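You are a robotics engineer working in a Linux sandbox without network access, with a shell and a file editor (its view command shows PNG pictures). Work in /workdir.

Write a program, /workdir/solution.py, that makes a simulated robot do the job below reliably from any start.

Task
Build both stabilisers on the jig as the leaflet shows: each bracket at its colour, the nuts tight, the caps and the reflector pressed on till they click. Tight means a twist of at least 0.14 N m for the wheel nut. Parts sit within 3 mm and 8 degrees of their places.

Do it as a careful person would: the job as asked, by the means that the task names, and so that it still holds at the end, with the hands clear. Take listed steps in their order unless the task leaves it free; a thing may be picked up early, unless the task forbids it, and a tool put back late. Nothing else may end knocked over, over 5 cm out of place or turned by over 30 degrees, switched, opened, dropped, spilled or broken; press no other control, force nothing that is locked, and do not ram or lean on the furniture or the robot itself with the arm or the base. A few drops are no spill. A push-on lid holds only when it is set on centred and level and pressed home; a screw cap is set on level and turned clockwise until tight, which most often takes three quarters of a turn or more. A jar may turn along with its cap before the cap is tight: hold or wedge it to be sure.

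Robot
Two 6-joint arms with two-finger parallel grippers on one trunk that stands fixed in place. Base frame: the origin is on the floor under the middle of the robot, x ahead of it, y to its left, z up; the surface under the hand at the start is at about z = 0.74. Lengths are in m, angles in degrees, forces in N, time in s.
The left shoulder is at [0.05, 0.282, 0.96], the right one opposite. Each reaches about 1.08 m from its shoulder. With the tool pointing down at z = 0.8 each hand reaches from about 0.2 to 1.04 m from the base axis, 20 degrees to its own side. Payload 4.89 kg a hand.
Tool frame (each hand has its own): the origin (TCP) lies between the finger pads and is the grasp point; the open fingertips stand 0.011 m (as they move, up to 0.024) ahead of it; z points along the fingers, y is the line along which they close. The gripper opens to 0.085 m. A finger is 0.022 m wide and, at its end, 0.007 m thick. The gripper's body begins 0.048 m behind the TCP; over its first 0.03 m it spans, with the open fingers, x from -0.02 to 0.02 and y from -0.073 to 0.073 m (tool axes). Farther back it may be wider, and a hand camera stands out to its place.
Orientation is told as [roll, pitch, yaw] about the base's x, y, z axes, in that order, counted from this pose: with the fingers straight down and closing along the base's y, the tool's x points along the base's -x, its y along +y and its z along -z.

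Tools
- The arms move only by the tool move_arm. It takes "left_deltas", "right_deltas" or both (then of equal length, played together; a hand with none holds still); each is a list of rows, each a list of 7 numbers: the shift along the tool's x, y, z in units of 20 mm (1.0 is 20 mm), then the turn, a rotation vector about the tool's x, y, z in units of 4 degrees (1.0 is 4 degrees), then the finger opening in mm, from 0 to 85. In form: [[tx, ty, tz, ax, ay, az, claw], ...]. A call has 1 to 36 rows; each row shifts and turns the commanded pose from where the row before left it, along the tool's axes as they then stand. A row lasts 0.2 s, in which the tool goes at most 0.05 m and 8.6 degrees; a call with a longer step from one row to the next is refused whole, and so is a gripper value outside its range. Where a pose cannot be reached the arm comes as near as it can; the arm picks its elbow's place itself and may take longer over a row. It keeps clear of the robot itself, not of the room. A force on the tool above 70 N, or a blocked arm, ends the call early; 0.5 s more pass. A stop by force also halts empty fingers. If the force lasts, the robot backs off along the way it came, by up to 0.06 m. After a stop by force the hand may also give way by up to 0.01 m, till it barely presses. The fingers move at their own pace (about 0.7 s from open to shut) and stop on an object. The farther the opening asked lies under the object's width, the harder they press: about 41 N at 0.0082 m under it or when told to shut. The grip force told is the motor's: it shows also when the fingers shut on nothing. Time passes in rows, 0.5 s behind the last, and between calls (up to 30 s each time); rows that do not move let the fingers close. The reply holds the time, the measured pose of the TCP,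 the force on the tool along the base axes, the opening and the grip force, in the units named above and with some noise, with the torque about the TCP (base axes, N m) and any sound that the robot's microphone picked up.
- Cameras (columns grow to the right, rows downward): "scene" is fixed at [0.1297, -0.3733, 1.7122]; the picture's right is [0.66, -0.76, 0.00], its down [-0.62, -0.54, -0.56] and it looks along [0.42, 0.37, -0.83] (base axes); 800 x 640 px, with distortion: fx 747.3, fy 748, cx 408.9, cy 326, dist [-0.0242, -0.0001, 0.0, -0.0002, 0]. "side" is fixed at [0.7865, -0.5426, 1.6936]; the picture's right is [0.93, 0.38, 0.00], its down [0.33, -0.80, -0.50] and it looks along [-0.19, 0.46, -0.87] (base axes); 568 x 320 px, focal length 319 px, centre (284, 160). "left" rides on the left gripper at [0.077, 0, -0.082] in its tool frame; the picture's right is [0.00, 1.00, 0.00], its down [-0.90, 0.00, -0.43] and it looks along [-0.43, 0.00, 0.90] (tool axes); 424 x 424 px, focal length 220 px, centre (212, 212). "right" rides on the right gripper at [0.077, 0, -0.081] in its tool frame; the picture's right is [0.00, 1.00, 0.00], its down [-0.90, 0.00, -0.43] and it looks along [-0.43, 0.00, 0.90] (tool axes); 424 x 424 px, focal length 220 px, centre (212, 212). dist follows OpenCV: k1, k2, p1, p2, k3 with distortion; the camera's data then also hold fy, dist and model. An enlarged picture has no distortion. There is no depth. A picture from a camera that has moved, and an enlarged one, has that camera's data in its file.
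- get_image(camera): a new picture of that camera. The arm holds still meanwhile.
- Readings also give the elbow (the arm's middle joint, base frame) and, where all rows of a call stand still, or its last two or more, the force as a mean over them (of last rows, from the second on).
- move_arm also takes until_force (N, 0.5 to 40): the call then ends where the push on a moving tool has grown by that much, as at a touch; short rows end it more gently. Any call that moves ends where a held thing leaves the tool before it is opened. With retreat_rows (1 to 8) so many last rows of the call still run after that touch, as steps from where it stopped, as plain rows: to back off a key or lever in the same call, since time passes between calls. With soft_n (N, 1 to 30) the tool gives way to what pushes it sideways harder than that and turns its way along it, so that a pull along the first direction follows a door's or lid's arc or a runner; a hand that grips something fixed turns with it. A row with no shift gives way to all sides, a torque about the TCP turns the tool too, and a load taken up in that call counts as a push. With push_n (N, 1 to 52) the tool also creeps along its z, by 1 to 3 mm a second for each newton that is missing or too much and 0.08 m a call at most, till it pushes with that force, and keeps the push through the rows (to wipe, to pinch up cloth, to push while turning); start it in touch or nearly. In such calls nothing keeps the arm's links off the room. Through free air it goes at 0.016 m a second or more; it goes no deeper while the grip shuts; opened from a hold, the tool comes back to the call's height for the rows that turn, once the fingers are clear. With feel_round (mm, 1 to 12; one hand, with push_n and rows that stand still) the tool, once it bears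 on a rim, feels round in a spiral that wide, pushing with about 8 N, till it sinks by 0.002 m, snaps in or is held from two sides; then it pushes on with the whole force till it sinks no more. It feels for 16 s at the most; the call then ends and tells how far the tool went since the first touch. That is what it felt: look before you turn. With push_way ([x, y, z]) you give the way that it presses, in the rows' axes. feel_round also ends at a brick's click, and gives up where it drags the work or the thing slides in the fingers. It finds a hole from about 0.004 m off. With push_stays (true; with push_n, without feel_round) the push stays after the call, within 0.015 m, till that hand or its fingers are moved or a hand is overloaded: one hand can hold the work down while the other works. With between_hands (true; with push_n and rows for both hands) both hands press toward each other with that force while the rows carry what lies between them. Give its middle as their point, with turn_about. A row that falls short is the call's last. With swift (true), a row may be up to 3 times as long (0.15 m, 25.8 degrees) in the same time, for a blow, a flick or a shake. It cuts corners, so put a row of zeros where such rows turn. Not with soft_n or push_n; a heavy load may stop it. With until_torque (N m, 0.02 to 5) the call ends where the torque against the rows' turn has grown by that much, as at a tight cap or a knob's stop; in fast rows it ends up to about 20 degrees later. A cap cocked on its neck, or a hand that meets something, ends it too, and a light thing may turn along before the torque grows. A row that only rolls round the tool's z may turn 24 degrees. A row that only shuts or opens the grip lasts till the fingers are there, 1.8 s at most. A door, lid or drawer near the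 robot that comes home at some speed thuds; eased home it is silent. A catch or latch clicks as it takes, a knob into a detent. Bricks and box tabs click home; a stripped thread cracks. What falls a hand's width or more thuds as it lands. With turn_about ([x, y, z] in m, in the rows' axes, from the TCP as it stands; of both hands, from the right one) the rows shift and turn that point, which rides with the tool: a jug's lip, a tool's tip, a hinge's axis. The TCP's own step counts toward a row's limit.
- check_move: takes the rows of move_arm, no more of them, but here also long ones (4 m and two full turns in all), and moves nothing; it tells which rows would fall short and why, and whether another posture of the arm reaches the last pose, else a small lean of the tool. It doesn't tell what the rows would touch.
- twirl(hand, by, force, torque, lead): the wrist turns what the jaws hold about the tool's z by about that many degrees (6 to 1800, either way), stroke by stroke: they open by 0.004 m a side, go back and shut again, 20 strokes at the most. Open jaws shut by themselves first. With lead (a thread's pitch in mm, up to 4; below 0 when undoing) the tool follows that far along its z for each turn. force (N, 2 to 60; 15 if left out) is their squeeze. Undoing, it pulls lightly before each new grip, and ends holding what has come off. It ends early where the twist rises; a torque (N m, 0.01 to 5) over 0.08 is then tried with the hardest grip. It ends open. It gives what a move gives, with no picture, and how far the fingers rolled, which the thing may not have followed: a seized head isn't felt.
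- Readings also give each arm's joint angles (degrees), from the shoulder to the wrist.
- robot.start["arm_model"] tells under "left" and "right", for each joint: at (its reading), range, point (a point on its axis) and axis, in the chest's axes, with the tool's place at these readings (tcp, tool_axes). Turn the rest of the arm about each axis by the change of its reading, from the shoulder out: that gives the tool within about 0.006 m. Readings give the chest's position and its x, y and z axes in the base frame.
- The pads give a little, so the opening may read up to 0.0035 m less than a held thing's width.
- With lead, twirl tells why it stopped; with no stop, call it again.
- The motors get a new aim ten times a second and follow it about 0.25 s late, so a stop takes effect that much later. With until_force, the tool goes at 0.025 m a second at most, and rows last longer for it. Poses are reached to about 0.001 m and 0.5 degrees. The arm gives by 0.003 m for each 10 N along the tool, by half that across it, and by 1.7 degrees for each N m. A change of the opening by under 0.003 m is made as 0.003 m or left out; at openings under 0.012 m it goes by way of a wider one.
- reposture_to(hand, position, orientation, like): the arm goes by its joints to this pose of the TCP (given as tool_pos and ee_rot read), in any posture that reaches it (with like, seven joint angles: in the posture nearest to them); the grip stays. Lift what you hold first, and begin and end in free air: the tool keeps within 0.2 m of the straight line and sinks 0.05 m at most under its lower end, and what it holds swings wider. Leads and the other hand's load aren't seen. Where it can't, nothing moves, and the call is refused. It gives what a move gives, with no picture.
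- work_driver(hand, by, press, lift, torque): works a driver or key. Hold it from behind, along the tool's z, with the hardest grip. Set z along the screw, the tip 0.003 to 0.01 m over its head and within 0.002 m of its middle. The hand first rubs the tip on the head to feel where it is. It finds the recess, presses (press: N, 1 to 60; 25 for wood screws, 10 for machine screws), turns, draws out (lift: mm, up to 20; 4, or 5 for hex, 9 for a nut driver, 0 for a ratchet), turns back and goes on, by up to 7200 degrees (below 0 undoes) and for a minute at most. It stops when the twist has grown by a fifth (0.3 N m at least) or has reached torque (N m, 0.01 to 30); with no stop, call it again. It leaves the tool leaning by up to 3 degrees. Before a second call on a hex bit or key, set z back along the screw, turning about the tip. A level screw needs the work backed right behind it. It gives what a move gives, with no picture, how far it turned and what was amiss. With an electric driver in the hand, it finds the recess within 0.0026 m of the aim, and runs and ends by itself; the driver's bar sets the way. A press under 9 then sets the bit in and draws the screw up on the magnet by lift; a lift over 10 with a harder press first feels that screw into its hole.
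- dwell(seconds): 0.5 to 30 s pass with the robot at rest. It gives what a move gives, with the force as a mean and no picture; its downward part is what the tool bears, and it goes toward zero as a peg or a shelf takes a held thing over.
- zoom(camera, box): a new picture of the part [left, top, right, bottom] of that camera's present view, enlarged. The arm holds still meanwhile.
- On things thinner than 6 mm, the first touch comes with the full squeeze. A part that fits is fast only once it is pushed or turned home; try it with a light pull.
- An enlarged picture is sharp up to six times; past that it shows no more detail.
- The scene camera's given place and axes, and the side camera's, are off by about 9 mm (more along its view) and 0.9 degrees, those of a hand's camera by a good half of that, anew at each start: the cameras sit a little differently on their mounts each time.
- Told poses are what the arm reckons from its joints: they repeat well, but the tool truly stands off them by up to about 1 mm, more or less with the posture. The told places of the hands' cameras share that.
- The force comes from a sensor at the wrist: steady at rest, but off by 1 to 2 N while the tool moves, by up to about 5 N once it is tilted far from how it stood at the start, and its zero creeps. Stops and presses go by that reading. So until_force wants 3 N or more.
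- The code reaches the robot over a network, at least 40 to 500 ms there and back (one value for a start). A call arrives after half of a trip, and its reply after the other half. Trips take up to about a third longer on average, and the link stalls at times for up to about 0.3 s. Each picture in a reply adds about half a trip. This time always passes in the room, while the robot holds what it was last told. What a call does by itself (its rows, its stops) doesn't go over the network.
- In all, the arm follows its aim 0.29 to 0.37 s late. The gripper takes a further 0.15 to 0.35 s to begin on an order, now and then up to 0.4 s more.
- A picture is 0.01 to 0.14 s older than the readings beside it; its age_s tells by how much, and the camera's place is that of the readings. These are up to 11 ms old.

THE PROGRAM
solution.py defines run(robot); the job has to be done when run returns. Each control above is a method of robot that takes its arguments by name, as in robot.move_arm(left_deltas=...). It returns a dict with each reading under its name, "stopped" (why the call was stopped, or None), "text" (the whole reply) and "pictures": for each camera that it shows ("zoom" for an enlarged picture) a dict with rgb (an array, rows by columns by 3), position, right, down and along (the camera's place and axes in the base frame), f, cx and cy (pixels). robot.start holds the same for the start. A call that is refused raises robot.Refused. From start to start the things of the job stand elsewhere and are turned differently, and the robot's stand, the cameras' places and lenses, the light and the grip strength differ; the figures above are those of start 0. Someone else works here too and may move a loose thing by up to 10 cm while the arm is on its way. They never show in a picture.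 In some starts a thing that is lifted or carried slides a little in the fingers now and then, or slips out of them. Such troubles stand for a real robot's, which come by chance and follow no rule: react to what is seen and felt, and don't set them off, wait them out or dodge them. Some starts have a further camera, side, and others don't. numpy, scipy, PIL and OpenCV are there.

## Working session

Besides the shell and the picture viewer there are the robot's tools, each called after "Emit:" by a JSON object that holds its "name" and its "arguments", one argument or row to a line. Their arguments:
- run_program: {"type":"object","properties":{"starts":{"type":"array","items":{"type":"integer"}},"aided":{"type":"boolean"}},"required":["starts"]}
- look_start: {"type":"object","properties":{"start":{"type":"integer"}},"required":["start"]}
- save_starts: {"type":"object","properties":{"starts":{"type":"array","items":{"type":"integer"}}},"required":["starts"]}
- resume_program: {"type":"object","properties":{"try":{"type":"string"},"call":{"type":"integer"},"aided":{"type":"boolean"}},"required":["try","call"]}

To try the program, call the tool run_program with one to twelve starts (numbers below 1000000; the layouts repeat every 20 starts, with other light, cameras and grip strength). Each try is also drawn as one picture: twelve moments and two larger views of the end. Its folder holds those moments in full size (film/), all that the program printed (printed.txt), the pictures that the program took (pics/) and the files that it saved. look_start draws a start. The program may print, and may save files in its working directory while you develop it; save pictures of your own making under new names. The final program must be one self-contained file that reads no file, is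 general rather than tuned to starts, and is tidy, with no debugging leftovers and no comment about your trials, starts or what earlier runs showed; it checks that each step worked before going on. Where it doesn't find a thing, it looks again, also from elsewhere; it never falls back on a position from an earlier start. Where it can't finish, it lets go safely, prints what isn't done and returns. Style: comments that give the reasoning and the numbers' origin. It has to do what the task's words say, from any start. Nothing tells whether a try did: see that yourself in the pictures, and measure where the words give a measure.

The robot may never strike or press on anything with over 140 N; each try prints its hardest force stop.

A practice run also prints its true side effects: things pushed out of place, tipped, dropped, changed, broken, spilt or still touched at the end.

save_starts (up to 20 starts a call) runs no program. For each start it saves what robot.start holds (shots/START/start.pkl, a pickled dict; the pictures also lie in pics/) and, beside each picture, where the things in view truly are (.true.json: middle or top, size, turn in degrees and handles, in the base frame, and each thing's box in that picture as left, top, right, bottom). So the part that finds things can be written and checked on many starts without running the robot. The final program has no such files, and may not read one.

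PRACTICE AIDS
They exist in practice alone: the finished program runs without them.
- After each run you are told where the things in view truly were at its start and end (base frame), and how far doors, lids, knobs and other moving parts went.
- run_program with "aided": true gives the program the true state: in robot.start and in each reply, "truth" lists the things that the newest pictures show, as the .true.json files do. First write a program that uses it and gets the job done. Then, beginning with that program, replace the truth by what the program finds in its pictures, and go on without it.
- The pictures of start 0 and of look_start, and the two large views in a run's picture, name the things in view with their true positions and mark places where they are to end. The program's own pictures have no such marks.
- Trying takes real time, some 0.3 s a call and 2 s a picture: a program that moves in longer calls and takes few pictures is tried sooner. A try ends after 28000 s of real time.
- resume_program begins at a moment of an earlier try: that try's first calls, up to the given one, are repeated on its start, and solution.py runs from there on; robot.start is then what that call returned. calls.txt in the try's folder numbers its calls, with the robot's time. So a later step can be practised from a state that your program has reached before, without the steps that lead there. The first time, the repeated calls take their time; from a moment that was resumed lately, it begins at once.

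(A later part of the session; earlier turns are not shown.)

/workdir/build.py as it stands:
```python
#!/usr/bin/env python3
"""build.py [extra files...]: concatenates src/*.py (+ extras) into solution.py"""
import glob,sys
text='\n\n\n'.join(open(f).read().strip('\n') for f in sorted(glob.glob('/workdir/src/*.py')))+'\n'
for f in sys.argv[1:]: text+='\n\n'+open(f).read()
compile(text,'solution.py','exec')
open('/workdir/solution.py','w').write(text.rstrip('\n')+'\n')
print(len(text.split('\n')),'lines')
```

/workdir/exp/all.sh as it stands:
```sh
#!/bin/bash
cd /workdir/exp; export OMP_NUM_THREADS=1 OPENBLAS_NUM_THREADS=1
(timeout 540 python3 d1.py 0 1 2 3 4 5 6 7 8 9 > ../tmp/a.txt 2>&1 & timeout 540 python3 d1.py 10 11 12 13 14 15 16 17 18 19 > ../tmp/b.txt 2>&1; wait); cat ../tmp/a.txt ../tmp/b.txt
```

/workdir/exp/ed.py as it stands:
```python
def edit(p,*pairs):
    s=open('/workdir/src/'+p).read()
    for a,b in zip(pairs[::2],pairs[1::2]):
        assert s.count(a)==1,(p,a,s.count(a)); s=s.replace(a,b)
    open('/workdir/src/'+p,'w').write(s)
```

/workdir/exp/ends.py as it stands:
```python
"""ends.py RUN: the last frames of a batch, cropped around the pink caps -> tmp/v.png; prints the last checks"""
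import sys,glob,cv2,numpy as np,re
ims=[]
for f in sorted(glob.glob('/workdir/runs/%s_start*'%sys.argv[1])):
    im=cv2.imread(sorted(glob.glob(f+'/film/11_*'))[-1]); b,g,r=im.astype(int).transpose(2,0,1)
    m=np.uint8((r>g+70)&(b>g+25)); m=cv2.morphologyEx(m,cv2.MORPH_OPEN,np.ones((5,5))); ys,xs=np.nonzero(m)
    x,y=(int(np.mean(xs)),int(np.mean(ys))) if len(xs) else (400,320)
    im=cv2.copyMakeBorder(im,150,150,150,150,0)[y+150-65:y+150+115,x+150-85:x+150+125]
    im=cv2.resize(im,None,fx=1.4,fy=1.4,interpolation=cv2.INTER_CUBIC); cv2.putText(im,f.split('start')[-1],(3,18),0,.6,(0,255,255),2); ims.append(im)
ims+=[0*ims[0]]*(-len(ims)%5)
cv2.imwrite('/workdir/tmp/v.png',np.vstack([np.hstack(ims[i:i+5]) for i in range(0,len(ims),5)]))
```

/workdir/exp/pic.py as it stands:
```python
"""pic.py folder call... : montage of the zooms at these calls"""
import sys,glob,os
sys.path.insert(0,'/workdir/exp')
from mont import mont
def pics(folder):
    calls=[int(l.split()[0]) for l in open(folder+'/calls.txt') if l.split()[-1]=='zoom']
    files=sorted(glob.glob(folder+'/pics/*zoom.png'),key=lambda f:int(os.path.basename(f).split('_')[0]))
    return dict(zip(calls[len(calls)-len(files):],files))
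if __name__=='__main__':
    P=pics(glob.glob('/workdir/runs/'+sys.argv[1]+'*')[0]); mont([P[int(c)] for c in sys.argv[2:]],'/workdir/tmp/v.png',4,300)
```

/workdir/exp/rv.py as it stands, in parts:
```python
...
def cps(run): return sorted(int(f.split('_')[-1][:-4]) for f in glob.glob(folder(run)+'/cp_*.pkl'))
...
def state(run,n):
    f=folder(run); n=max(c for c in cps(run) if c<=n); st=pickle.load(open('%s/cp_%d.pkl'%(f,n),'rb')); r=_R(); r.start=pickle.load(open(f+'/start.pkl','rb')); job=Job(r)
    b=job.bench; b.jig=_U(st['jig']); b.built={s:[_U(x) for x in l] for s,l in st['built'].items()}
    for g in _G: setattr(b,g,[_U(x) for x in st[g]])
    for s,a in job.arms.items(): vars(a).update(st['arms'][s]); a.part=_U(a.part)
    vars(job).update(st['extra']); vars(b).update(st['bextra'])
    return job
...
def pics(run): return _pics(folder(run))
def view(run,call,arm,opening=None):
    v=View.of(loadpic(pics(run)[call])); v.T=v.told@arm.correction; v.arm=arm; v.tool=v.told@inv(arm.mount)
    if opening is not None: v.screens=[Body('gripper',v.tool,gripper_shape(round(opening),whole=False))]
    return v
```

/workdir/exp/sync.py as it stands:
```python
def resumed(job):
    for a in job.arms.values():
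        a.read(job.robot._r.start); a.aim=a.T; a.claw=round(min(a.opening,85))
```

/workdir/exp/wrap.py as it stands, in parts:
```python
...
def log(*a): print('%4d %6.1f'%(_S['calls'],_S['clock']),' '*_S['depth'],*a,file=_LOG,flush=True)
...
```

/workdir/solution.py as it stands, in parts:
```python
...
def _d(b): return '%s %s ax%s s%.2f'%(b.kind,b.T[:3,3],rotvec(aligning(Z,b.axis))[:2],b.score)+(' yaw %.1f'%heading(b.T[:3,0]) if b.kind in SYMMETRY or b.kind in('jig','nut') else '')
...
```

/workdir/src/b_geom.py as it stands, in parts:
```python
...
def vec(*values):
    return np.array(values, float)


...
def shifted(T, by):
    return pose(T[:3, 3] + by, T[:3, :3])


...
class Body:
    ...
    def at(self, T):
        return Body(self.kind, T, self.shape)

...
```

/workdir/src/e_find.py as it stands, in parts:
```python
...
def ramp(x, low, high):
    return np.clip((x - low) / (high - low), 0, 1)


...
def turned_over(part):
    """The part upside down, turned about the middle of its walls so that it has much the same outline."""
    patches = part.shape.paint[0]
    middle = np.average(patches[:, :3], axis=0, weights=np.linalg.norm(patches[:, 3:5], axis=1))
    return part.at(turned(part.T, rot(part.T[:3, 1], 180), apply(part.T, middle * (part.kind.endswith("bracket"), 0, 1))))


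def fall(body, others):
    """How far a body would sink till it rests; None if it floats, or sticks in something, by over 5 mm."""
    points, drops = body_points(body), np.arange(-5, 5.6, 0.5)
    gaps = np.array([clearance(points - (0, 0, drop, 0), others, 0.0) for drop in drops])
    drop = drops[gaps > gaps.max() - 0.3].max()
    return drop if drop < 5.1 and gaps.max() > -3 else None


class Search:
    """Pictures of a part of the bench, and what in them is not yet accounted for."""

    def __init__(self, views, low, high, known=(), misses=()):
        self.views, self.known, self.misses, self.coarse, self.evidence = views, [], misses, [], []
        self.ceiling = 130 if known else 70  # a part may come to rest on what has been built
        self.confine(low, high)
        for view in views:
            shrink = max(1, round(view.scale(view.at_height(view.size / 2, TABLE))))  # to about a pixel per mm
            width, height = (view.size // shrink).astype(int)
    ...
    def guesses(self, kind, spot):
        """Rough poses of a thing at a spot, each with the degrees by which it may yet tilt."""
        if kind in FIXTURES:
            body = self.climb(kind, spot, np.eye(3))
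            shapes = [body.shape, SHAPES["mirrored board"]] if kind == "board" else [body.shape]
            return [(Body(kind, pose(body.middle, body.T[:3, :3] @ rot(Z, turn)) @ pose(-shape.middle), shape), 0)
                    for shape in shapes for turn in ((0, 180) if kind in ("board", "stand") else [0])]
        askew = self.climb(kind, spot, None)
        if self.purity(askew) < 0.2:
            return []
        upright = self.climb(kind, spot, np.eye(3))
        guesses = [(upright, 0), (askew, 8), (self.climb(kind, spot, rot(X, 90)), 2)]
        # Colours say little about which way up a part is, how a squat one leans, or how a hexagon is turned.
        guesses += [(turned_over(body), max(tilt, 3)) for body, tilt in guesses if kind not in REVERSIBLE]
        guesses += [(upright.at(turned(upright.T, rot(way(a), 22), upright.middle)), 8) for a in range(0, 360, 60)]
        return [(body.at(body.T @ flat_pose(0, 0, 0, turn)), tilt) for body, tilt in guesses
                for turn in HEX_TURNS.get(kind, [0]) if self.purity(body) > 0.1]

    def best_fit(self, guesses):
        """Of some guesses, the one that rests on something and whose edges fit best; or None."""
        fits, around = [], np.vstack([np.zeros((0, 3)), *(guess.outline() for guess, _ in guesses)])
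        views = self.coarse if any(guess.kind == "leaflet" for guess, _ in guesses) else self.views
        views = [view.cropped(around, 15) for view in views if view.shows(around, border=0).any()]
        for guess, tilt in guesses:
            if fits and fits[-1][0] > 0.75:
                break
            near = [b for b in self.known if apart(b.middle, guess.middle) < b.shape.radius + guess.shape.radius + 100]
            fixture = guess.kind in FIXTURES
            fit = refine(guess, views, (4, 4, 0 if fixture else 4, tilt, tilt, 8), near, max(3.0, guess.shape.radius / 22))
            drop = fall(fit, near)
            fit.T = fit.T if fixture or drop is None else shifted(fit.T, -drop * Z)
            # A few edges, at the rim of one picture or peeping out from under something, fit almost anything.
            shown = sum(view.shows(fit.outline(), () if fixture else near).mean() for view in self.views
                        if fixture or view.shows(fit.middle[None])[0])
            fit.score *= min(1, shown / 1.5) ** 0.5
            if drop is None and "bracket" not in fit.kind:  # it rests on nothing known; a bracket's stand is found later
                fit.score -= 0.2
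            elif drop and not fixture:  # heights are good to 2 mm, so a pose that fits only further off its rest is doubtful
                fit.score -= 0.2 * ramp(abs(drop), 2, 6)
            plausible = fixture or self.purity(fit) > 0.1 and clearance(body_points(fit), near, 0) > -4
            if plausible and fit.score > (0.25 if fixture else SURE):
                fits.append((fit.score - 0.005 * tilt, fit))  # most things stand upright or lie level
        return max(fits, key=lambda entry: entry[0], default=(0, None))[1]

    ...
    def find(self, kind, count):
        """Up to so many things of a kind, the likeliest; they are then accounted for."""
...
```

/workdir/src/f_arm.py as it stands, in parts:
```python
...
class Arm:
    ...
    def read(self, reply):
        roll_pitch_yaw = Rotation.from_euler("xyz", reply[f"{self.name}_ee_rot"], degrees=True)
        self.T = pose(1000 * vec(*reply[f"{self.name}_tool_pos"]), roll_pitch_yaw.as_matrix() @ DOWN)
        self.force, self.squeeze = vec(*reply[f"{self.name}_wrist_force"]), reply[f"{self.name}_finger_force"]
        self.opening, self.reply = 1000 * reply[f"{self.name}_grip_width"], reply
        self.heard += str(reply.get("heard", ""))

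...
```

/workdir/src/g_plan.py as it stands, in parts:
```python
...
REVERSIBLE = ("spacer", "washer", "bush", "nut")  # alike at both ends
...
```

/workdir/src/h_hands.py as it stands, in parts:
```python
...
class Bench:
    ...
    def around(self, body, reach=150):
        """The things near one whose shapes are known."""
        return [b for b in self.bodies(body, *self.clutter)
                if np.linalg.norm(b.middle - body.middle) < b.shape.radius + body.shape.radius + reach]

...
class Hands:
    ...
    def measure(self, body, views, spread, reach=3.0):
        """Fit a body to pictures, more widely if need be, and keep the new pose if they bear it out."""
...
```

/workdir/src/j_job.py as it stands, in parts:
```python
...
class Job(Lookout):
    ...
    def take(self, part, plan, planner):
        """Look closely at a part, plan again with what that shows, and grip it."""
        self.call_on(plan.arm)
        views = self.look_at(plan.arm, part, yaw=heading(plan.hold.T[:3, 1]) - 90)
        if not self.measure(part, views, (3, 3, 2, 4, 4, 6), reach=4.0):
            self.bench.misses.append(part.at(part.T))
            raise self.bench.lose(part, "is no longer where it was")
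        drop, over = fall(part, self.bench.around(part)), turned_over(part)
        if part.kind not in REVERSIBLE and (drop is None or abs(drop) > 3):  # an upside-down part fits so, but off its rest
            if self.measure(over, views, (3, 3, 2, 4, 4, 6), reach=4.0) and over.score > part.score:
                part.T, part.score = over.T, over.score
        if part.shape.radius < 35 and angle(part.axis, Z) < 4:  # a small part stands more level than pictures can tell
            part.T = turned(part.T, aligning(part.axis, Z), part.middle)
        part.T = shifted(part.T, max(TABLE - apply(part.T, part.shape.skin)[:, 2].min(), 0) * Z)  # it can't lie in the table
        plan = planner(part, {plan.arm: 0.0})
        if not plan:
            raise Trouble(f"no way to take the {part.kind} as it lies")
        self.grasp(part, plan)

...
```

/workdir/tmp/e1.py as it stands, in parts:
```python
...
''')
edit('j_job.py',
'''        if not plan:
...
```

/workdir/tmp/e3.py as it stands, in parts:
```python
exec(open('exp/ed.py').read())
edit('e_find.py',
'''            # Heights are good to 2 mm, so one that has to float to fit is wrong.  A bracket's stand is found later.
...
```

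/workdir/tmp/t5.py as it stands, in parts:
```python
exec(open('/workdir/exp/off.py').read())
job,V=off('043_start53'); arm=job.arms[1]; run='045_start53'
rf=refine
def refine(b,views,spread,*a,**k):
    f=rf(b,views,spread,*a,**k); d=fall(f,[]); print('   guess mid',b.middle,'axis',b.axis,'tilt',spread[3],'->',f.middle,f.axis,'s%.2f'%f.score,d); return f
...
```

View /workdir/tmp/v.png

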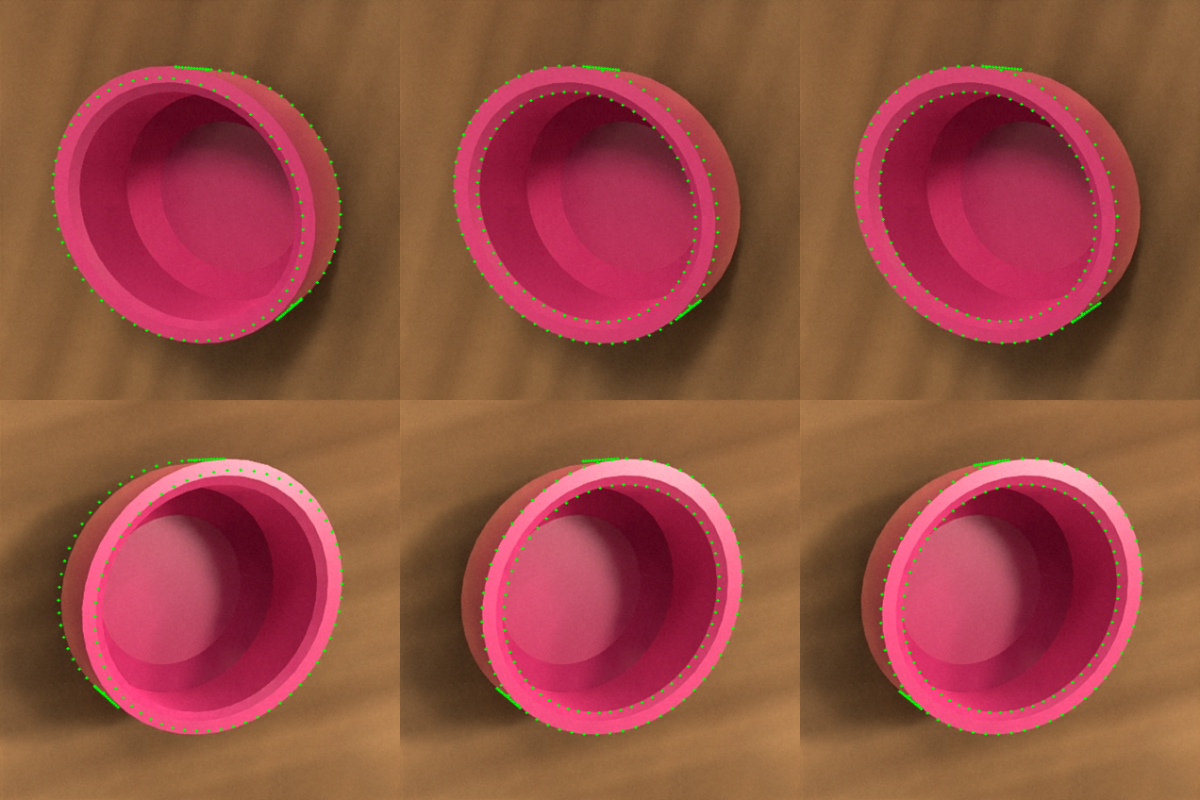

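```bash
cd /workdir && cat > tmp/e4.py <<'E'
exec(open('exp/ed.py').read())
edit('j_job.py',
'''        if not self.measure(part, views, (3, 3, 2, 4, 4, 6), reach=4.0):
            self.bench.misses''','''        spread, near = (3, 3, 2, 4, 4, 6), self.bench.around(part)
        if not self.measure(part, views, spread, reach=4.0):
            self.bench.misses''',
'''        drop, over = fall(part, self.bench.around(part)), turned_over(part)
        if part.kind not in REVERSIBLE and (drop is None or abs(drop) > 3):  # an upside-down part fits so, but off its rest
            if self.measure(over, views, (3, 3, 2, 4, 4, 6), reach=4.0) and over.score > part.score:
                part.T, part.score = over.T, over.score
''','''        drop = fall(part, near)
        if part.kind not in REVERSIBLE and (drop is None or abs(drop) > 3):  # the wrong way up fits too, but off its rest
            over = refine(turned_over(part), views, spread, near, reach=4.0)
            if over.score > part.score:
                part.T, part.score = over.T, over.score
''')
E
python3 tmp/e4.py; python3 build.py exp/wrap.py exp/sync.py; sed -n '/def take(/,/def advance/p' src/j_job.py
```

```text
2289 lines
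    def take(self, part, plan, planner):
        """Look closely at a part, plan again with what that shows, and grip it."""
        self.call_on(plan.arm)
        views = self.look_at(plan.arm, part, yaw=heading(plan.hold.T[:3, 1]) - 90)
        spread, near = (3, 3, 2, 4, 4, 6), self.bench.around(part)
        if not self.measure(part, views, spread, reach=4.0):
            self.bench.misses.append(part.at(part.T))
            raise self.bench.lose(part, "is no longer where it was")
        drop = fall(part, near)
        if part.kind not in REVERSIBLE and (drop is None or abs(drop) > 3):  # the wrong way up fits too, but off its rest
            over = refine(turned_over(part), views, spread, near, reach=4.0)
            if over.score > part.score:
                part.T, part.score = over.T, over.score
        if part.shape.radius < 35 and angle(part.axis, Z) < 4:  # a small part stands more level than pictures can tell
            part.T = turned(part.T, aligning(part.axis, Z), part.middle)
        part.T = shifted(part.T, max(TABLE - apply(part.T, part.shape.skin)[:, 2].min(), 0) * Z)  # it can't lie in the table
        plan = planner(part, {plan.arm: 0.0})
        if not plan:
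            raise Trouble(f"no way to take the {part.kind} as it lies")
        self.grasp(part, plan)

    def sits(self, part, step, slack=0.0):
        """Whether a part is on its seat, or up to `slack` over it."""
        off = inv(self.seat(step)) @ (turned_over(part) if part.kind in REVERSIBLE and part.axis[2] < 0 else part).T
        askew = abs(heading(off[:3, 0])) if "bracket" in part.kind else 0
        # A fit may take a washer's lower rim for its upper one, 2 mm away; a level washer can't hang on the bolt.
        limit = 4.5 if part.kind == "washer" else 2.5
        return apart(off[:3, 3], 0 * Z) < limit and -limit < off[2, 3] < max(limit, slack) and max(angle(off[:3, 2], Z), 2 * askew) < 7

    def advance(self, step):
```

Emit:
{"name": "resume_program", "arguments": {
  "try": "043_start53",
  "call": 652
}}

```text
start 53: the program ran to its end; ended at 1508 s after 149 calls; force stops 0; side effects: none; picture: runs/046_start53/film.png
truly, at the start (base frame, m): wheel bolt middle [0.444, 0.035, 0.785], turned -92.0 degrees; green-banded bracket middle [0.619, 0.198, 0.77], turned -162.0 degrees; thick spacer middle [0.571, -0.119, 0.754], turned -135.0 degrees; wheel washer middle [0.446, 0.135, 0.759], turned -92.0 degrees; brass bush middle [0.598, 0.358, 0.755], turned 60.0 degrees; stabiliser wheel middle [0.783, 0.249, 0.755], turned -61.0 degrees; wheel washer middle [0.392, 0.037, 0.759], turned -92.0 degrees; wheel bolt middle [0.566, -0.25, 0.785], turned -90.0 degrees; red-banded bracket middle [0.629, -0.195, 0.754], turned -91.0 degrees; thick spacer middle [0.643, -0.093, 0.754], turned 30.0 degrees; wheel washer middle [0.566, -0.35, 0.759], turned -90.0 degrees; brass bush middle [0.74, -0.21, 0.755], turned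 144.0 degrees; stabiliser wheel middle [0.803, -0.406, 0.755], turned 161.0 degrees; wheel washer middle [0.514, -0.25, 0.759], turned -90.0 degrees; wheel nut middle [0.393, 0.087, 0.763], turned -92.0 degrees; hub cap middle [0.368, 0.227, 0.759], turned -19.0 degrees
truly, at the end (base frame, m): green-banded bracket middle [0.625, 0.014, 0.778], turned -90.0 degrees; stabiliser wheel middle [0.696, 0.015, 0.829], turned -95.0 degrees; red-banded bracket middle [0.624, -0.136, 0.778], turned -89.0 degrees; stabiliser wheel middle [0.695, -0.135, 0.829], turned 179.0 degrees; hub cap middle [0.696, 0.015, 0.85], turned -93.0 degrees; wheel nut middle [0.694, -0.135, 0.852], turned -102.0 degrees; hub cap middle [0.695, -0.135, 0.85], turned 164.0 degrees; round reflector middle [0.585, -0.136, 0.762], turned 2.0 degrees; gauge bar middle [0.545, 0.713, 0.751], turned 0.0 degrees; new rubber block middle [0.635, -0.801, 0.823], turned -90.0 degrees; bald rubber block middle [0.595, -0.62, 0.78], turned -180.0 degrees; rim feeler middle [0.641, 0.727, 0.785], turned 0.0 degrees; rim feeler middle [0.641, 0.783, 0.785], turned 0.0 degrees; cracked rubber block middle [0.675, -0.62, 0.78], turned -180.0 degrees
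Setback: the cap has slid in the fingers.
TO DO 0
```

```bash
cd /workdir && grep -E "TROUBLE|found|set down|put aside|pick|measure cap|in hand" runs/046_start53/log.txt | cut -c1-190 | head -14; grep -n "def take" runs/046_start53/solution.py; grep -c "wrong way up fits" runs/046_start53/solution.py
cat > tmp/t6.py <<'E'
exec(open('/workdir/exp/rv.py').read())
run='046_start53'; job=state(run,660); part=job.bench.loose[-1]; print(_d(part)); P=pics(run); print([c for c in P][:12])
arm=job.arms[1]; cs=[c for c in P if 660<c<670]; v=[view(run,c,arm,49) for c in cs[-2:]]; print(cs)
near=job.bench.around(part); print([b.kind for b in near])
print(job.measure(part,v,(3,3,2,4,4,6),4.0),_d(part),fall(part,near))
o=refine(turned_over(part),v,(3,3,2,4,4,6),near,reach=4.0); print(_d(o))
E
python3 tmp/t6.py
```

```text
 660 1277.4  found cap [ 319.44 -234.95  746.41] ax[-0. -0.] s0.59
 669 1293.9  measure cap [ 317.83 -235.61  747.71] ax[0.43 3.33] s0.53 moved [-1.61 -0.66  1.29] 
 669 1293.9  pick cap left cost 0.00 open 49 [ 318.61 -235.71  774.5 ] tilt 0 posture [222.21  -6.87]
 676 1303.8  in hand [-1.84 -0.19 31.13] lean [-0.21 -0.97] s0.59 moved 4.47 w 38.7
 676 1303.8  !! TROUBLE the cap has slid in the fingers
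 676 1303.8  set down cap
 687 1327.7  found cap [ 347.54 -218.56  767.11] ax[105.37 144.15] s0.83
 687 1327.7  put aside cap [ 347.54 -218.56  767.11] ax[105.37 144.15] s0.83
 692 1342.7  measure cap [ 346.86 -219.36  767.53] ax[ -30.03 -175.11] s0.53 moved [-0.68 -0.79  0.42] 
 692 1342.7  pick cap left cost 15.24 open 49 [ 336.45 -211.46  771.45] tilt 45 posture [272.67  18.08]
 698 1352.6  in hand [-6.68 -0.19 11.69] lean [   1.78 -133.71] s0.86 moved 0.72 w 38.7
 698 1352.6  set down cap
 709 1375.5  found cap [ 401.92 -196.06  759.79] ax[ -3.23 -90.36] s0.70
 709 1375.5  put aside cap [ 401.92 -196.06  759.79] ax[ -3.23 -90.36] s0.70
1749:    def take_stock(self, views):
1988:    def take(self, part, plan, planner):
1
cap [ 319.44 -234.95  746.41] ax[-0. -0.] s0.59
[654, 656, 658, 660, 663, 665, 667, 669, 671, 675, 676, 683]
[663, 665, 667, 669]
['board']
True cap [ 317.83 -235.61  747.71] ax[0.43 3.33] s0.53 None
cap [ 318.88 -235.71  769.08] ax[ -82.29 -156.76] s0.47
```

```bash
cd /workdir && cat > tmp/e5.py <<'E'
exec(open('exp/ed.py').read())
edit('e_find.py',
'''def fall(body, others):''','''def other_way_up(part):
    """Guesses at a part that only seems upright.  Taken for a closed end, an open one puts it up to 8 mm too high."""
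    over = turned_over(part)
    return [over.at(shifted(over.T, -drop * Z)) for drop in (0, 4, 8)]


def fall(body, others):''',
'''        guesses += [(turned_over(body), max(tilt, 3)) for body, tilt in guesses if kind not in REVERSIBLE]
''','''        if kind not in REVERSIBLE:
            guesses += [(body, 3) for body in other_way_up(upright)] + [(turned_over(body), tilt) for body, tilt in guesses[1:]]
''')
edit('j_job.py',
'''            over = refine(turned_over(part), views, spread, near, reach=4.0)
            if over.score > part.score:
                part.T, part.score = over.T, over.score
''','''            best = max([part, *(refine(guess, views, spread, near) for guess in other_way_up(part))], key=lambda fit: fit.score)
            part.T, part.score = best.T, best.score
''')
E
python3 tmp/e5.py
cat > tmp/t6.py <<'E'
exec(open('/workdir/exp/rv.py').read())
for run in ('045_start53','046_start53'):
    job=state(run,660); part=job.bench.loose[-1]; P=pics(run)
    arm=job.arms[1]; cs=[c for c in P if 660<c<670]; v=[view(run,c,arm,49) for c in cs[-2:]]
    near=job.bench.around(part)
    print(job.measure(part,v,(3,3,2,4,4,6),4.0),_d(part),fall(part,near))
    for g in other_way_up(part): print('   ',_d(refine(g,v,(3,3,2,4,4,6),near)))
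    job=state(run,652); cs=[c for c in P if c<=660]; V=[view(run,c,job.arms[-1],85) for c in cs]; c=vec(400,-230,760)
    for k in range(4): print('  search',_d(Search(V,c-135,c+135,job.bench.around(job.bench.lost[-1],400)).find('cap',1)[0]))
    # an upright cap, forced through the same test
    n=max(c for c in cps(run) if state(run,c).bench.loose and state(run,c).bench.loose[-1].kind=='cap' ); job=state(run,n); part=job.bench.loose[-1]
    cs=[c for c in P if c>n][2:4]; v=[view(run,c,job.arms[-1],49) for c in cs]; near=job.bench.around(part)
    print('upright',job.measure(part,v,(3,3,2,4,4,6),4.0),_d(part),[round(refine(g,v,(3,3,2,4,4,6),near).score,2) for g in other_way_up(part)])
E
python3 tmp/t6.py
```

```text
True cap [ 318.17 -235.61  748.18] ax[-0.05  1.25] s0.57 None
    cap [ 318.59 -235.41  768.68] ax[  73.94 -163.25] s0.70
    cap [ 318.58 -235.41  768.59] ax[  76.58 -161.69] s0.71
    cap [ 318.55 -235.44  768.37] ax[  67.75 -165.72] s0.73
  search cap [ 319.45 -234.91  767.22] ax[-122.75  131.33] s0.81
  search cap [ 319.45 -234.91  767.23] ax[-97.04 151.31] s0.81
  search cap [ 319.45 -234.93  767.24] ax[-122.7   131.36] s0.81
  search cap [ 319.45 -234.93  767.23] ax[-104.7  146.1] s0.81
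upright True cap [ 388.25 -200.22  739.12] ax[-0.1  -0.09] s0.88 [0.3, 0.35, 0.39]
True cap [ 317.83 -235.61  747.71] ax[0.43 3.33] s0.53 None
    cap [ 318.82 -235.66  769.15] ax[ -92.18 -151.39] s0.47
    cap [ 318.91 -235.69  768.57] ax[ -56.9  -167.51] s0.51
    cap [ 319.02 -235.69  767.82] ax[ -47.55 -170.25] s0.52
  search cap [ 319.44 -234.9   767.06] ax[-177.39  -27.52] s0.80
  search cap [ 319.43 -234.9   767.06] ax[-179.24   -7.65] s0.80
  search cap [ 319.44 -234.9   767.06] ax[-175.33  -38.39] s0.80
  search cap [ 319.44 -234.9   767.08] ax[-177.31  -27.88] s0.80
upright True cap [ 407.01 -160.27  738.64] ax[-0.15 -0.15] s0.83 [0.28, 0.33, 0.34]
```

```bash
cd /workdir && cat > tmp/e6.py <<'E'
exec(open('exp/ed.py').read())
edit('e_find.py',
'''class Search:
''','''def doubt(drop):
    """What a fit's score loses for being off its rest, as heights are good to 2 mm."""
    return 0.2 if drop is None else 0.2 * ramp(abs(drop), 2, 6)


class Search:
''',
'''            if drop is None and "bracket" not in fit.kind:  # it rests on nothing known; a bracket's stand is found later
                fit.score -= 0.2
            elif drop and not fixture:  # heights are good to 2 mm, so a pose that fits only further off its rest is doubtful
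                fit.score -= 0.2 * ramp(abs(drop), 2, 6)
''','''            if "bracket" not in fit.kind and (drop is None or not fixture):  # a bracket's stand is found later
                fit.score -= doubt(drop)
''')
edit('j_job.py',
'''        drop = fall(part, near)
        if part.kind not in REVERSIBLE and (drop is None or abs(drop) > 3):  # the wrong way up fits too, but off its rest
            best = max([part, *(refine(guess, views, spread, near) for guess in other_way_up(part))], key=lambda fit: fit.score)
''','''        if part.kind not in REVERSIBLE and doubt(fall(part, near)) > 0.05:  # the wrong way up fits too, but off its rest
            fits = [part, *(refine(guess, views, spread, near) for guess in other_way_up(part))]
            best = max(fits, key=lambda fit: fit.score - doubt(fall(fit, near)))
''')
E
python3 tmp/e6.py; grep -nE "\bdoubt\b" src/*.py | cut -c1-160; python3 build.py; awk 'length>150' solution.py | wc -l; bash exp/all.sh | cut -c1-200
```

```text
src/e_find.py:79:def doubt(drop):
src/e_find.py:278:                fit.score -= doubt(drop)
src/f_arm.py:23:        self.aim, self.doubt, self.claw = self.T, np.diag(STICKING ** 2) / 4, round(min(self.opening, 85.0))
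src/f_arm.py:134:        A third of a degree of doubt about its turn makes 3 mm over half a metre."""
src/f_arm.py:137:        doubt = spread @ self.doubt @ spread.T + np.diag(STICKING / 10) ** 2
src/f_arm.py:140:            doubt += 1e4 * np.eye(6)
src/f_arm.py:142:            doubt[:3, :3] += 1e4 * np.outer(unit(miss[:3]), unit(miss[:3])) + 0.1 * np.eye(3)
src/f_arm.py:143:        gain = doubt @ np.linalg.inv(doubt + np.diag(STICKING * max(1, np.linalg.norm(self.force) / 3)) ** 2)
src/f_arm.py:144:        self.doubt, miss = doubt - gain @ doubt, gain @ miss
src/f_arm.py:149:        self.aim, self.doubt, self.claw = self.T, np.diag(STICKING ** 2), self.opening
src/j_job.py:201:        if part.kind not in REVERSIBLE and doubt(fall(part, near)) > 0.05:  # the wrong way up fits too, but off its rest
src/j_job.py:203:            best = max(fits, key=lambda fit: fit.score - doubt(fall(fit, near)))
2203 lines
0
0 25s ['tab [-410.  -916.9] [294. 597.]', 'L[87. 22.]0.83', 'L[  84. -710.]0.79', 'clutter []'] min board 0.37 board 0.43 spacer 0.50
1 42s ['bolt [577. 238. 785.] off 5.2 tilt 0/0', 'tab [-412.  -913.3] [296. 598.]', 'L[  84. -711.]0.73', 'L[ 76. -33.]0.67', 'clutter []'] min board 0.40 board 0.41 bolt 0.45
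2 28s ['tab [-455. -862.] [295. 598.]', 'L[95.  0.]0.84', 'L[  85. -710.]0.80', 'clutter []'] min board 0.38 board 0.41 spacer 0.44
3 24s ['tab [-499.  -822.4] [295. 598.]', 'L[82.  3.]0.83', 'L[  85. -711.]0.63', 'clutter []'] min board 0.43 board 0.44 stand 0.56
4 36s ['tab [-458. -924.] [294. 598.]', 'L[  85. -708.]0.86', 'L[94.  1.]0.83', 'clutter []'] min board 0.45 jig 0.46 board 0.47
5 21s ['tab [-499. -996.] [291. 598.]', 'L[74.  7.]0.84', 'L[  85. -710.]0.80', 'clutter []'] min board 0.39 board 0.41 stand 0.54
6 27s ['tab [-499. -835.] [293. 599.]', 'L[95. -0.]0.87', 'L[  85. -711.]0.69', 'clutter []'] min board 0.44 board 0.45 bolt 0.52
7 21s ['tab [ -395. -1046.] [293. 598.]', 'L[  84. -710.]0.81', 'L[ 68. -37.]0.75', 'clutter []'] min board 0.41 board 0.46 jig 0.55
8 41s ['tab [-499. -854.] [293. 598.]', 'L[ 81. -18.]0.83', 'L[  86. -710.]0.61', 'clutter []'] min board 0.38 board 0.40 bolt 0.43
9 39s ['tab [-457. -928.] [293. 598.]', 'L[72. -8.]0.80', 'L[  84. -710.]0.78', 'clutter []'] min board 0.40 board 0.41 stand 0.48
327 MB
10 34s ['tab [-399. -834.] [293. 598.]', 'L[55. 27.]0.73', 'L[  84. -710.]0.66', 'clutter []'] min board 0.36 board 0.41 bolt 0.50
11 27s ['tab [-498. -853.] [294. 597.]', 'L[79. 15.]0.83', 'L[  85. -710.]0.74', 'clutter []'] min board 0.41 board 0.44 jig 0.53
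12 23s ['tab [ -499. -1046.] [291. 598.]', 'L[95.  0.]0.88', 'L[  85. -710.]0.80', 'clutter []'] min board 0.42 board 0.42 bush 0.60
13 26s ['tab [-401. -836.] [295. 600.]', 'L[94.  0.]0.79', 'L[  85. -711.]0.68', 'clutter []'] min board 0.41 board 0.43 bolt 0.55
14 25s ['tab [-499. -838.] [295. 598.]', 'L[58. -8.]0.86', 'L[  85. -712.]0.60', 'clutter []'] min board 0.41 board 0.41 jig 0.53
15 26s ['tab [-499. -835.] [291. 599.]', 'L[78.  1.]0.85', 'L[  85. -711.]0.57', 'clutter []'] min board 0.46 board 0.47 spacer 0.52
16 26s ['tab [-500. -836.] [294. 598.]', 'L[84. 10.]0.83', 'L[  86. -710.]0.65', 'clutter []'] min board 0.44 board 0.44 spacer 0.52
17 25s ['tab [-453. -862.] [293. 598.]', 'L[94. -0.]0.84', 'L[  83. -710.]0.81', 'clutter []'] min board 0.33 board 0.44 jig 0.56
18 24s ['tab [-455. -856.] [295. 600.]', 'L[85. -6.]0.85', 'L[  83. -710.]0.77', 'clutter []'] min board 0.40 board 0.41 bolt 0.52
19 25s ['tab [-450.  -962.2] [294. 598.]', 'L[62. -1.]0.90', 'L[  84. -711.]0.82', 'clutter []'] min board 0.39 board 0.45 stand 0.53
331 MB
```

```bash
cd /workdir && sed -i 's/def doubt(drop)/def off_rest(drop)/; s/-= doubt(drop)/-= off_rest(drop)/' src/e_find.py && sed -i 's/doubt(fall(/off_rest(fall(/' src/j_job.py && python3 build.py exp/wrap.py && python3 exp/ends.py 043
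```

```text
2293 lines
```

View /workdir/tmp/v.png

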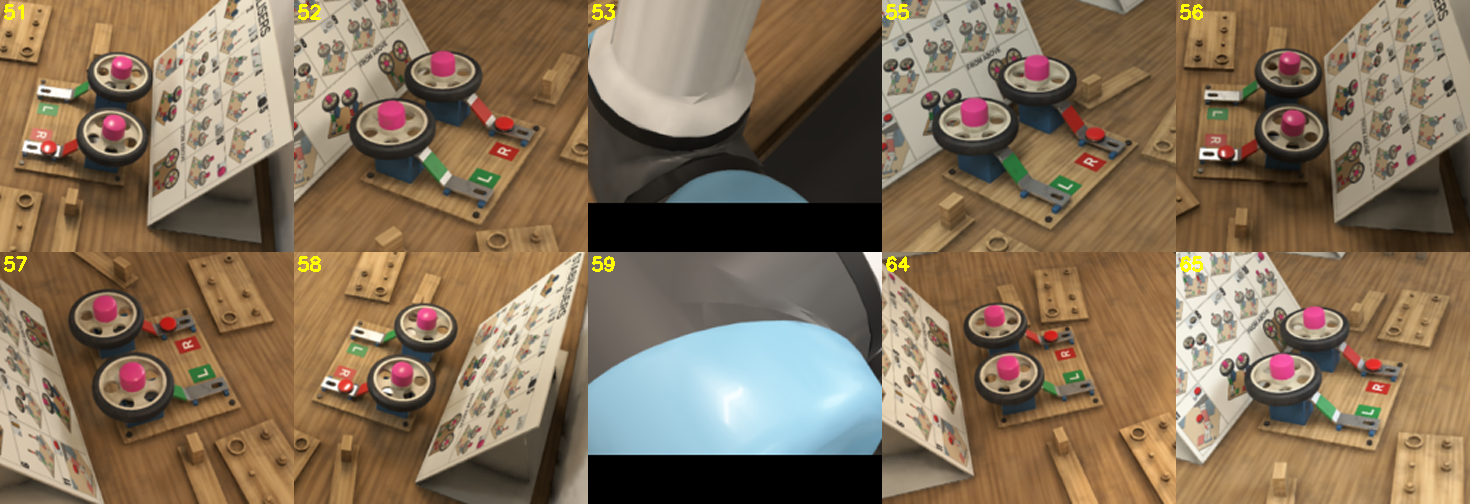

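Emit:
{"name": "run_program", "arguments": {
  "starts": [65,56]
}}

```text
start 65: the program ran to its end; ended at 1622 s after 947 calls; force stops 0; side effects: none; picture: runs/047_start65/film.png
truly, at the start (base frame, m): wheel bolt middle [0.674, 0.132, 0.785], turned -81.0 degrees; green-banded bracket middle [0.829, 0.321, 0.77], turned -165.0 degrees; thick spacer middle [0.859, 0.195, 0.746], turned -94.0 degrees; wheel washer middle [0.658, 0.231, 0.759], turned -81.0 degrees; brass bush middle [0.891, 0.084, 0.763], turned 38.0 degrees; stabiliser wheel middle [1.035, 0.408, 0.755], turned 131.0 degrees; wheel washer middle [0.622, 0.124, 0.759], turned -81.0 degrees; wheel bolt middle [0.779, -0.168, 0.785], turned -92.0 degrees; red-banded bracket middle [0.856, -0.231, 0.77], turned -3.0 degrees; thick spacer middle [0.851, -0.41, 0.746], turned 123.0 degrees; wheel washer middle [0.775, -0.268, 0.759], turned -92.0 degrees; brass bush middle [0.771, -0.406, 0.755], turned 81.0 degrees; stabiliser wheel middle [1.028, -0.298, 0.755], turned 63.0 degrees; wheel washer middle [0.727, -0.166, 0.759], turned -92.0 degrees; wheel nut middle [0.615, 0.174, 0.763], turned -81.0 degrees; hub cap middle [0.605, 0.308, 0.761], turned -160.0 degrees
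truly, at the end (base frame, m): wheel bolt middle [0.895, 0.115, 0.824], turned -94.0 degrees; green-banded bracket middle [0.824, 0.114, 0.778], turned -89.0 degrees; thick spacer middle [0.895, 0.115, 0.806], turned -100.0 degrees; wheel washer middle [0.895, 0.116, 0.813], turned -90.0 degrees; brass bush middle [0.894, -0.035, 0.829], turned -100.0 degrees; stabiliser wheel middle [0.895, 0.115, 0.829], turned 121.0 degrees; wheel washer middle [0.895, 0.116, 0.846], turned -74.0 degrees; wheel bolt middle [0.894, -0.035, 0.824], turned -96.0 degrees; red-banded bracket middle [0.824, -0.035, 0.778], turned -90.0 degrees; thick spacer middle [0.894, -0.035, 0.806], turned 150.0 degrees; wheel washer middle [0.894, -0.035, 0.813], turned -76.0 degrees; brass bush middle [0.895, 0.115, 0.829], turned 115.0 degrees; stabiliser wheel middle [0.894, -0.035, 0.829], turned 68.0 degrees; wheel washer middle [0.894, -0.034, 0.846], turned -101.0 degrees; wheel nut middle [0.895, 0.115, 0.852], turned -126.0 degrees; hub cap middle [0.895, 0.115, 0.85], turned 145.0 degrees
Setback: no way to take the bush as it lies.
Setback: no way to take the bush as it lies.
TO DO 0

start 56: the program ran to its end; ended at 1780 s after 1012 calls; force stops 0; side effects: none; picture: runs/047_start56/film.png
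truly, at the start (base frame, m): wheel bolt middle [0.666, 0.13, 0.785], turned -90.0 degrees; green-banded bracket middle [0.78, 0.164, 0.77], turned 174.0 degrees; thick spacer middle [0.582, 0.038, 0.746], turned 24.0 degrees; wheel washer middle [0.666, 0.23, 0.759], turned -90.0 degrees; brass bush middle [0.668, 0.025, 0.763], turned 31.0 degrees; stabiliser wheel middle [0.943, 0.312, 0.755], turned 103.0 degrees; wheel washer middle [0.614, 0.13, 0.759], turned -90.0 degrees; wheel bolt middle [0.522, -0.111, 0.785], turned -54.0 degrees; red-banded bracket middle [0.713, -0.33, 0.77], turned -2.0 degrees; thick spacer middle [0.581, -0.308, 0.75], turned -170.0 degrees; wheel washer middle [0.581, -0.192, 0.759], turned -54.0 degrees; brass bush middle [0.782, -0.08, 0.763], turned -82.0 degrees; stabiliser wheel middle [0.861, -0.346, 0.755], turned -37.0 degrees; wheel washer middle [0.48, -0.142, 0.759], turned -54.0 degrees; wheel nut middle [0.614, 0.18, 0.763], turned -90.0 degrees; hub cap middle [0.542, 0.245, 0.754], turned -124.0 degrees
truly, at the end (base frame, m): wheel bolt middle [0.794, 0.015, 0.824], turned -95.0 degrees; green-banded bracket middle [0.724, 0.014, 0.778], turned -90.0 degrees; thick spacer middle [0.795, 0.016, 0.806], turned 18.0 degrees; wheel washer middle [0.794, 0.015, 0.813], turned -95.0 degrees; brass bush middle [0.794, -0.135, 0.829], turned 26.0 degrees; stabiliser wheel middle [0.794, 0.015, 0.829], turned 88.0 degrees; wheel washer middle [0.795, 0.015, 0.846], turned -100.0 degrees; wheel bolt middle [0.794, -0.135, 0.824], turned -95.0 degrees; red-banded bracket middle [0.723, -0.135, 0.778], turned -90.0 degrees; thick spacer middle [0.794, -0.135, 0.806], turned -110.0 degrees; wheel washer middle [0.794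, -0.134, 0.846], turned -159.0 degrees; brass bush middle [0.794, 0.015, 0.829], turned -64.0 degrees; stabiliser wheel middle [0.794, -0.135, 0.829], turned 26.0 degrees; wheel washer middle [0.794, -0.135, 0.813], turned -64.0 degrees; wheel nut middle [0.794, 0.015, 0.852], turned -130.0 degrees; hub cap middle [0.794, 0.015, 0.85], turned -141.0 degrees
Setback: the red bracket slipped out of the fingers.
Setback: the spacer is no longer where it was.
Setback: the wheel slipped out of the fingers.
Setback: the washer slipped out of the fingers.
Setback: no way to take the washer as it lies.
TO DO 0
```

```bash
cd /workdir && for s in 65 56; do echo == $s; grep -E "TROUBLE|found|set down|put aside|stock|drag" runs/047_start$s/log.txt | cut -c1-170; done; echo; python3 - <<'E'
import re
for s in (65,56):
    for l in open(f'runs/047_start{s}/log.txt'):
        m=re.search(r" F \[([^\]]*)\]",l)
        if m and ' > ' in l:
            f=[float(x) for x in m.group(1).replace(',',' ').split()]
            if sum(x*x for x in f)**.5>24: print(s,l[:60].strip(),'|',l.split('|')[1][:90].strip(),f)
E
diff <(awk '{print $4}' runs/043_start65/calls.txt) <(awk '{print $4}' runs/047_start65/calls.txt) | head -3; python3 - <<'E'
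L=[l.split() for l in open('/workdir/runs/043_start65/calls.txt') if l.split()[0].isdigit()]
print([(l[0],l[1]) for l in L if l[-1]=='twirl'])
E
```

```text
== 65
 104   45.9  stock: short ['washer'] weak ['bolt [673.75 132.29 749.82] ax[0. 0.] s0.38 yaw -172.3']
 298  149.2  stock: short [] weak []
 298  149.2  put aside bush [892.06  84.41 748.11] ax[-0. -0.] s0.68
 303  191.0  !! TROUBLE no way to take the bush as it lies
 303  191.0  put aside bush [883.8   89.13 747.6 ] ax[12.22 11.42] s0.56
 308  219.8  !! TROUBLE no way to take the bush as it lies
 308  219.8  put aside bush [884.76  84.83 746.8 ] ax[ 2.52 11.96] s0.54
 308  219.8  drag bush [884.76  84.83 746.8 ] ax[ 2.52 11.96] s0.54
 308  219.8  !! TROUBLE the bush can't be got at
 326  284.4  found bush [887.03  83.07 755.44] ax[ 41.25 -79.46] s0.63
 413  402.7  put aside bush [887.03  83.07 755.44] ax[ 41.25 -79.46] s0.63
 413  402.7  drag bush [887.03  83.07 755.44] ax[ 41.25 -79.46] s0.63
 413  402.7  !! TROUBLE the bush can't be got at
 431  454.4  found bush [822.46  59.48 755.21] ax[-42.64  79.78] s0.69
== 56
 104   44.5  stock: short [] weak []
 168  166.4  put aside bush [669.04  25.07 747.83] ax[-0. -0.] s0.66
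 178  179.8  set down bush
 192  197.6  found bush [487.14  -0.41 739.71] ax[-0. -0.] s0.63
 235  275.1  !! TROUBLE the red bracket slipped out of the fingers
 247  288.0  found red bracket [ 716.73 -255.77  788.1 ] ax[-0. -0.] s0.73 yaw 88.4
 301  380.9  put aside spacer [ 289.41 -265.3   753.03] ax[  0.24 107.6 ] s0.68
 307  392.7  !! TROUBLE the spacer is no longer where it was
 410  446.7  stock: short [] weak []
 410  446.7  found spacer [ 581.03 -302.46  749.79] ax[87.52 15.39] s0.47
 410  446.7  put aside bush [783.3  -79.47 748.5 ] ax[0. 0.] s0.58
 421  492.0  set down bush
 435  508.9  found bush [487.34  99.62 739.72] ax[0. 0.] s0.61
 435  508.9  put aside washer [ 582.09 -192.46  757.75] ax[0. 0.] s0.77
 446  538.5  set down washer
 456  552.9  found washer [ 387.35 -221.57  740.11] ax[0. 0.] s0.73
 456  552.9  put aside cap [ 591.39 -437.54  739.71] ax[0. 0.] s0.75
 466  567.2  set down cap
 478  585.5  found cap [368.33 -62.24 739.91] ax[0. 0.] s0.75
 664  885.4  !! TROUBLE the wheel slipped out of the fingers
 676  896.2  found wheel [ 862.23 -347.67  740.17] ax[-0. -0.] s0.72
 751 1014.7  !! TROUBLE the washer slipped out of the fingers
 763 1026.0  found washer [ 503.31 -205.46  750.18] ax[0. 0.] s0.75
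 771 1042.6  !! TROUBLE no way to take the washer as it lies
 771 1042.6  put aside washer [ 504.15 -204.27  749.31] ax[0. 0.] s0.72
 782 1067.3  set down nut
 796 1084.4  found nut [548.4   19.68 739.88] ax[0. 0.] s0.59 yaw 150.4
 796 1084.4  put aside washer [ 504.15 -204.27  749.31] ax[0. 0.] s0.72
 796 1084.4  drag washer [ 504.15 -204.27  749.31] ax[0. 0.] s0.72
 796 1084.4  !! TROUBLE the washer can't be got at
 812 1138.8  found washer [ 491.98 -211.67  745.82] ax[ 13.61 -20.47] s0.71

65 873 1512.2    > move_arm {'push_n': 32, 'push_way': [9.9274 | ['heard: snap'] [895.9 116.1 886.9] F [-4.4, 0.9, 31.1] M [0.14, 0.13, 0.03] 0.0 -3.3 [-4.4, 0.9, 31.1]
65 909 1571.0    > move_arm {'push_n': 32, 'push_way': [0.1018 | ['heard: snap'] [893.7 -35.2 888. ] F [-3.1, -0.1, 31.8] M [-0.04, 0.31, 0.0] 0.0 -13.8 [-3.1, -0.1, 31.8]
65 941 1612.3    > move_arm {'push_n': 32, 'push_way': [0.0003 | ['heard: snap'] [785.5 -36.6 793.9] F [-8.3, -4.3, 33.4] M [-0.07, 0.4, 0.0] 0.0 18.0 [-8.3, -4.3, 33.4]
56 974 1724.3    > move_arm {'push_n': 32, 'push_way': [0.0006 | ['heard: snap'] [ 796.  -135.2  887.4] F [-3.3, -0.8, 31.5] M [0.16, 0.11, 0.01] 0.0 -3. [-3.3, -0.8, 31.5]
56 1006 1770.6    > move_arm {'push_n': 32, 'push_way': [-0.000 | ['heard: snap'] [ 685.4 -136.8  794.2] F [-9.6, -4.3, 33.1] M [0.05, 0.13, 0.01] 0.0 13. [-9.6, -4.3, 33.1]
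107a108,113
> zoom
> zoom
[('589', '982.4'), ('590', '1022.5'), ('591', '1063.0'), ('593', '1104.0'), ('594', '1116.7'), ('624', '1196.2'), ('626', '1237.3'), ('628', '1278.2'), ('630', '1326.8')]
```

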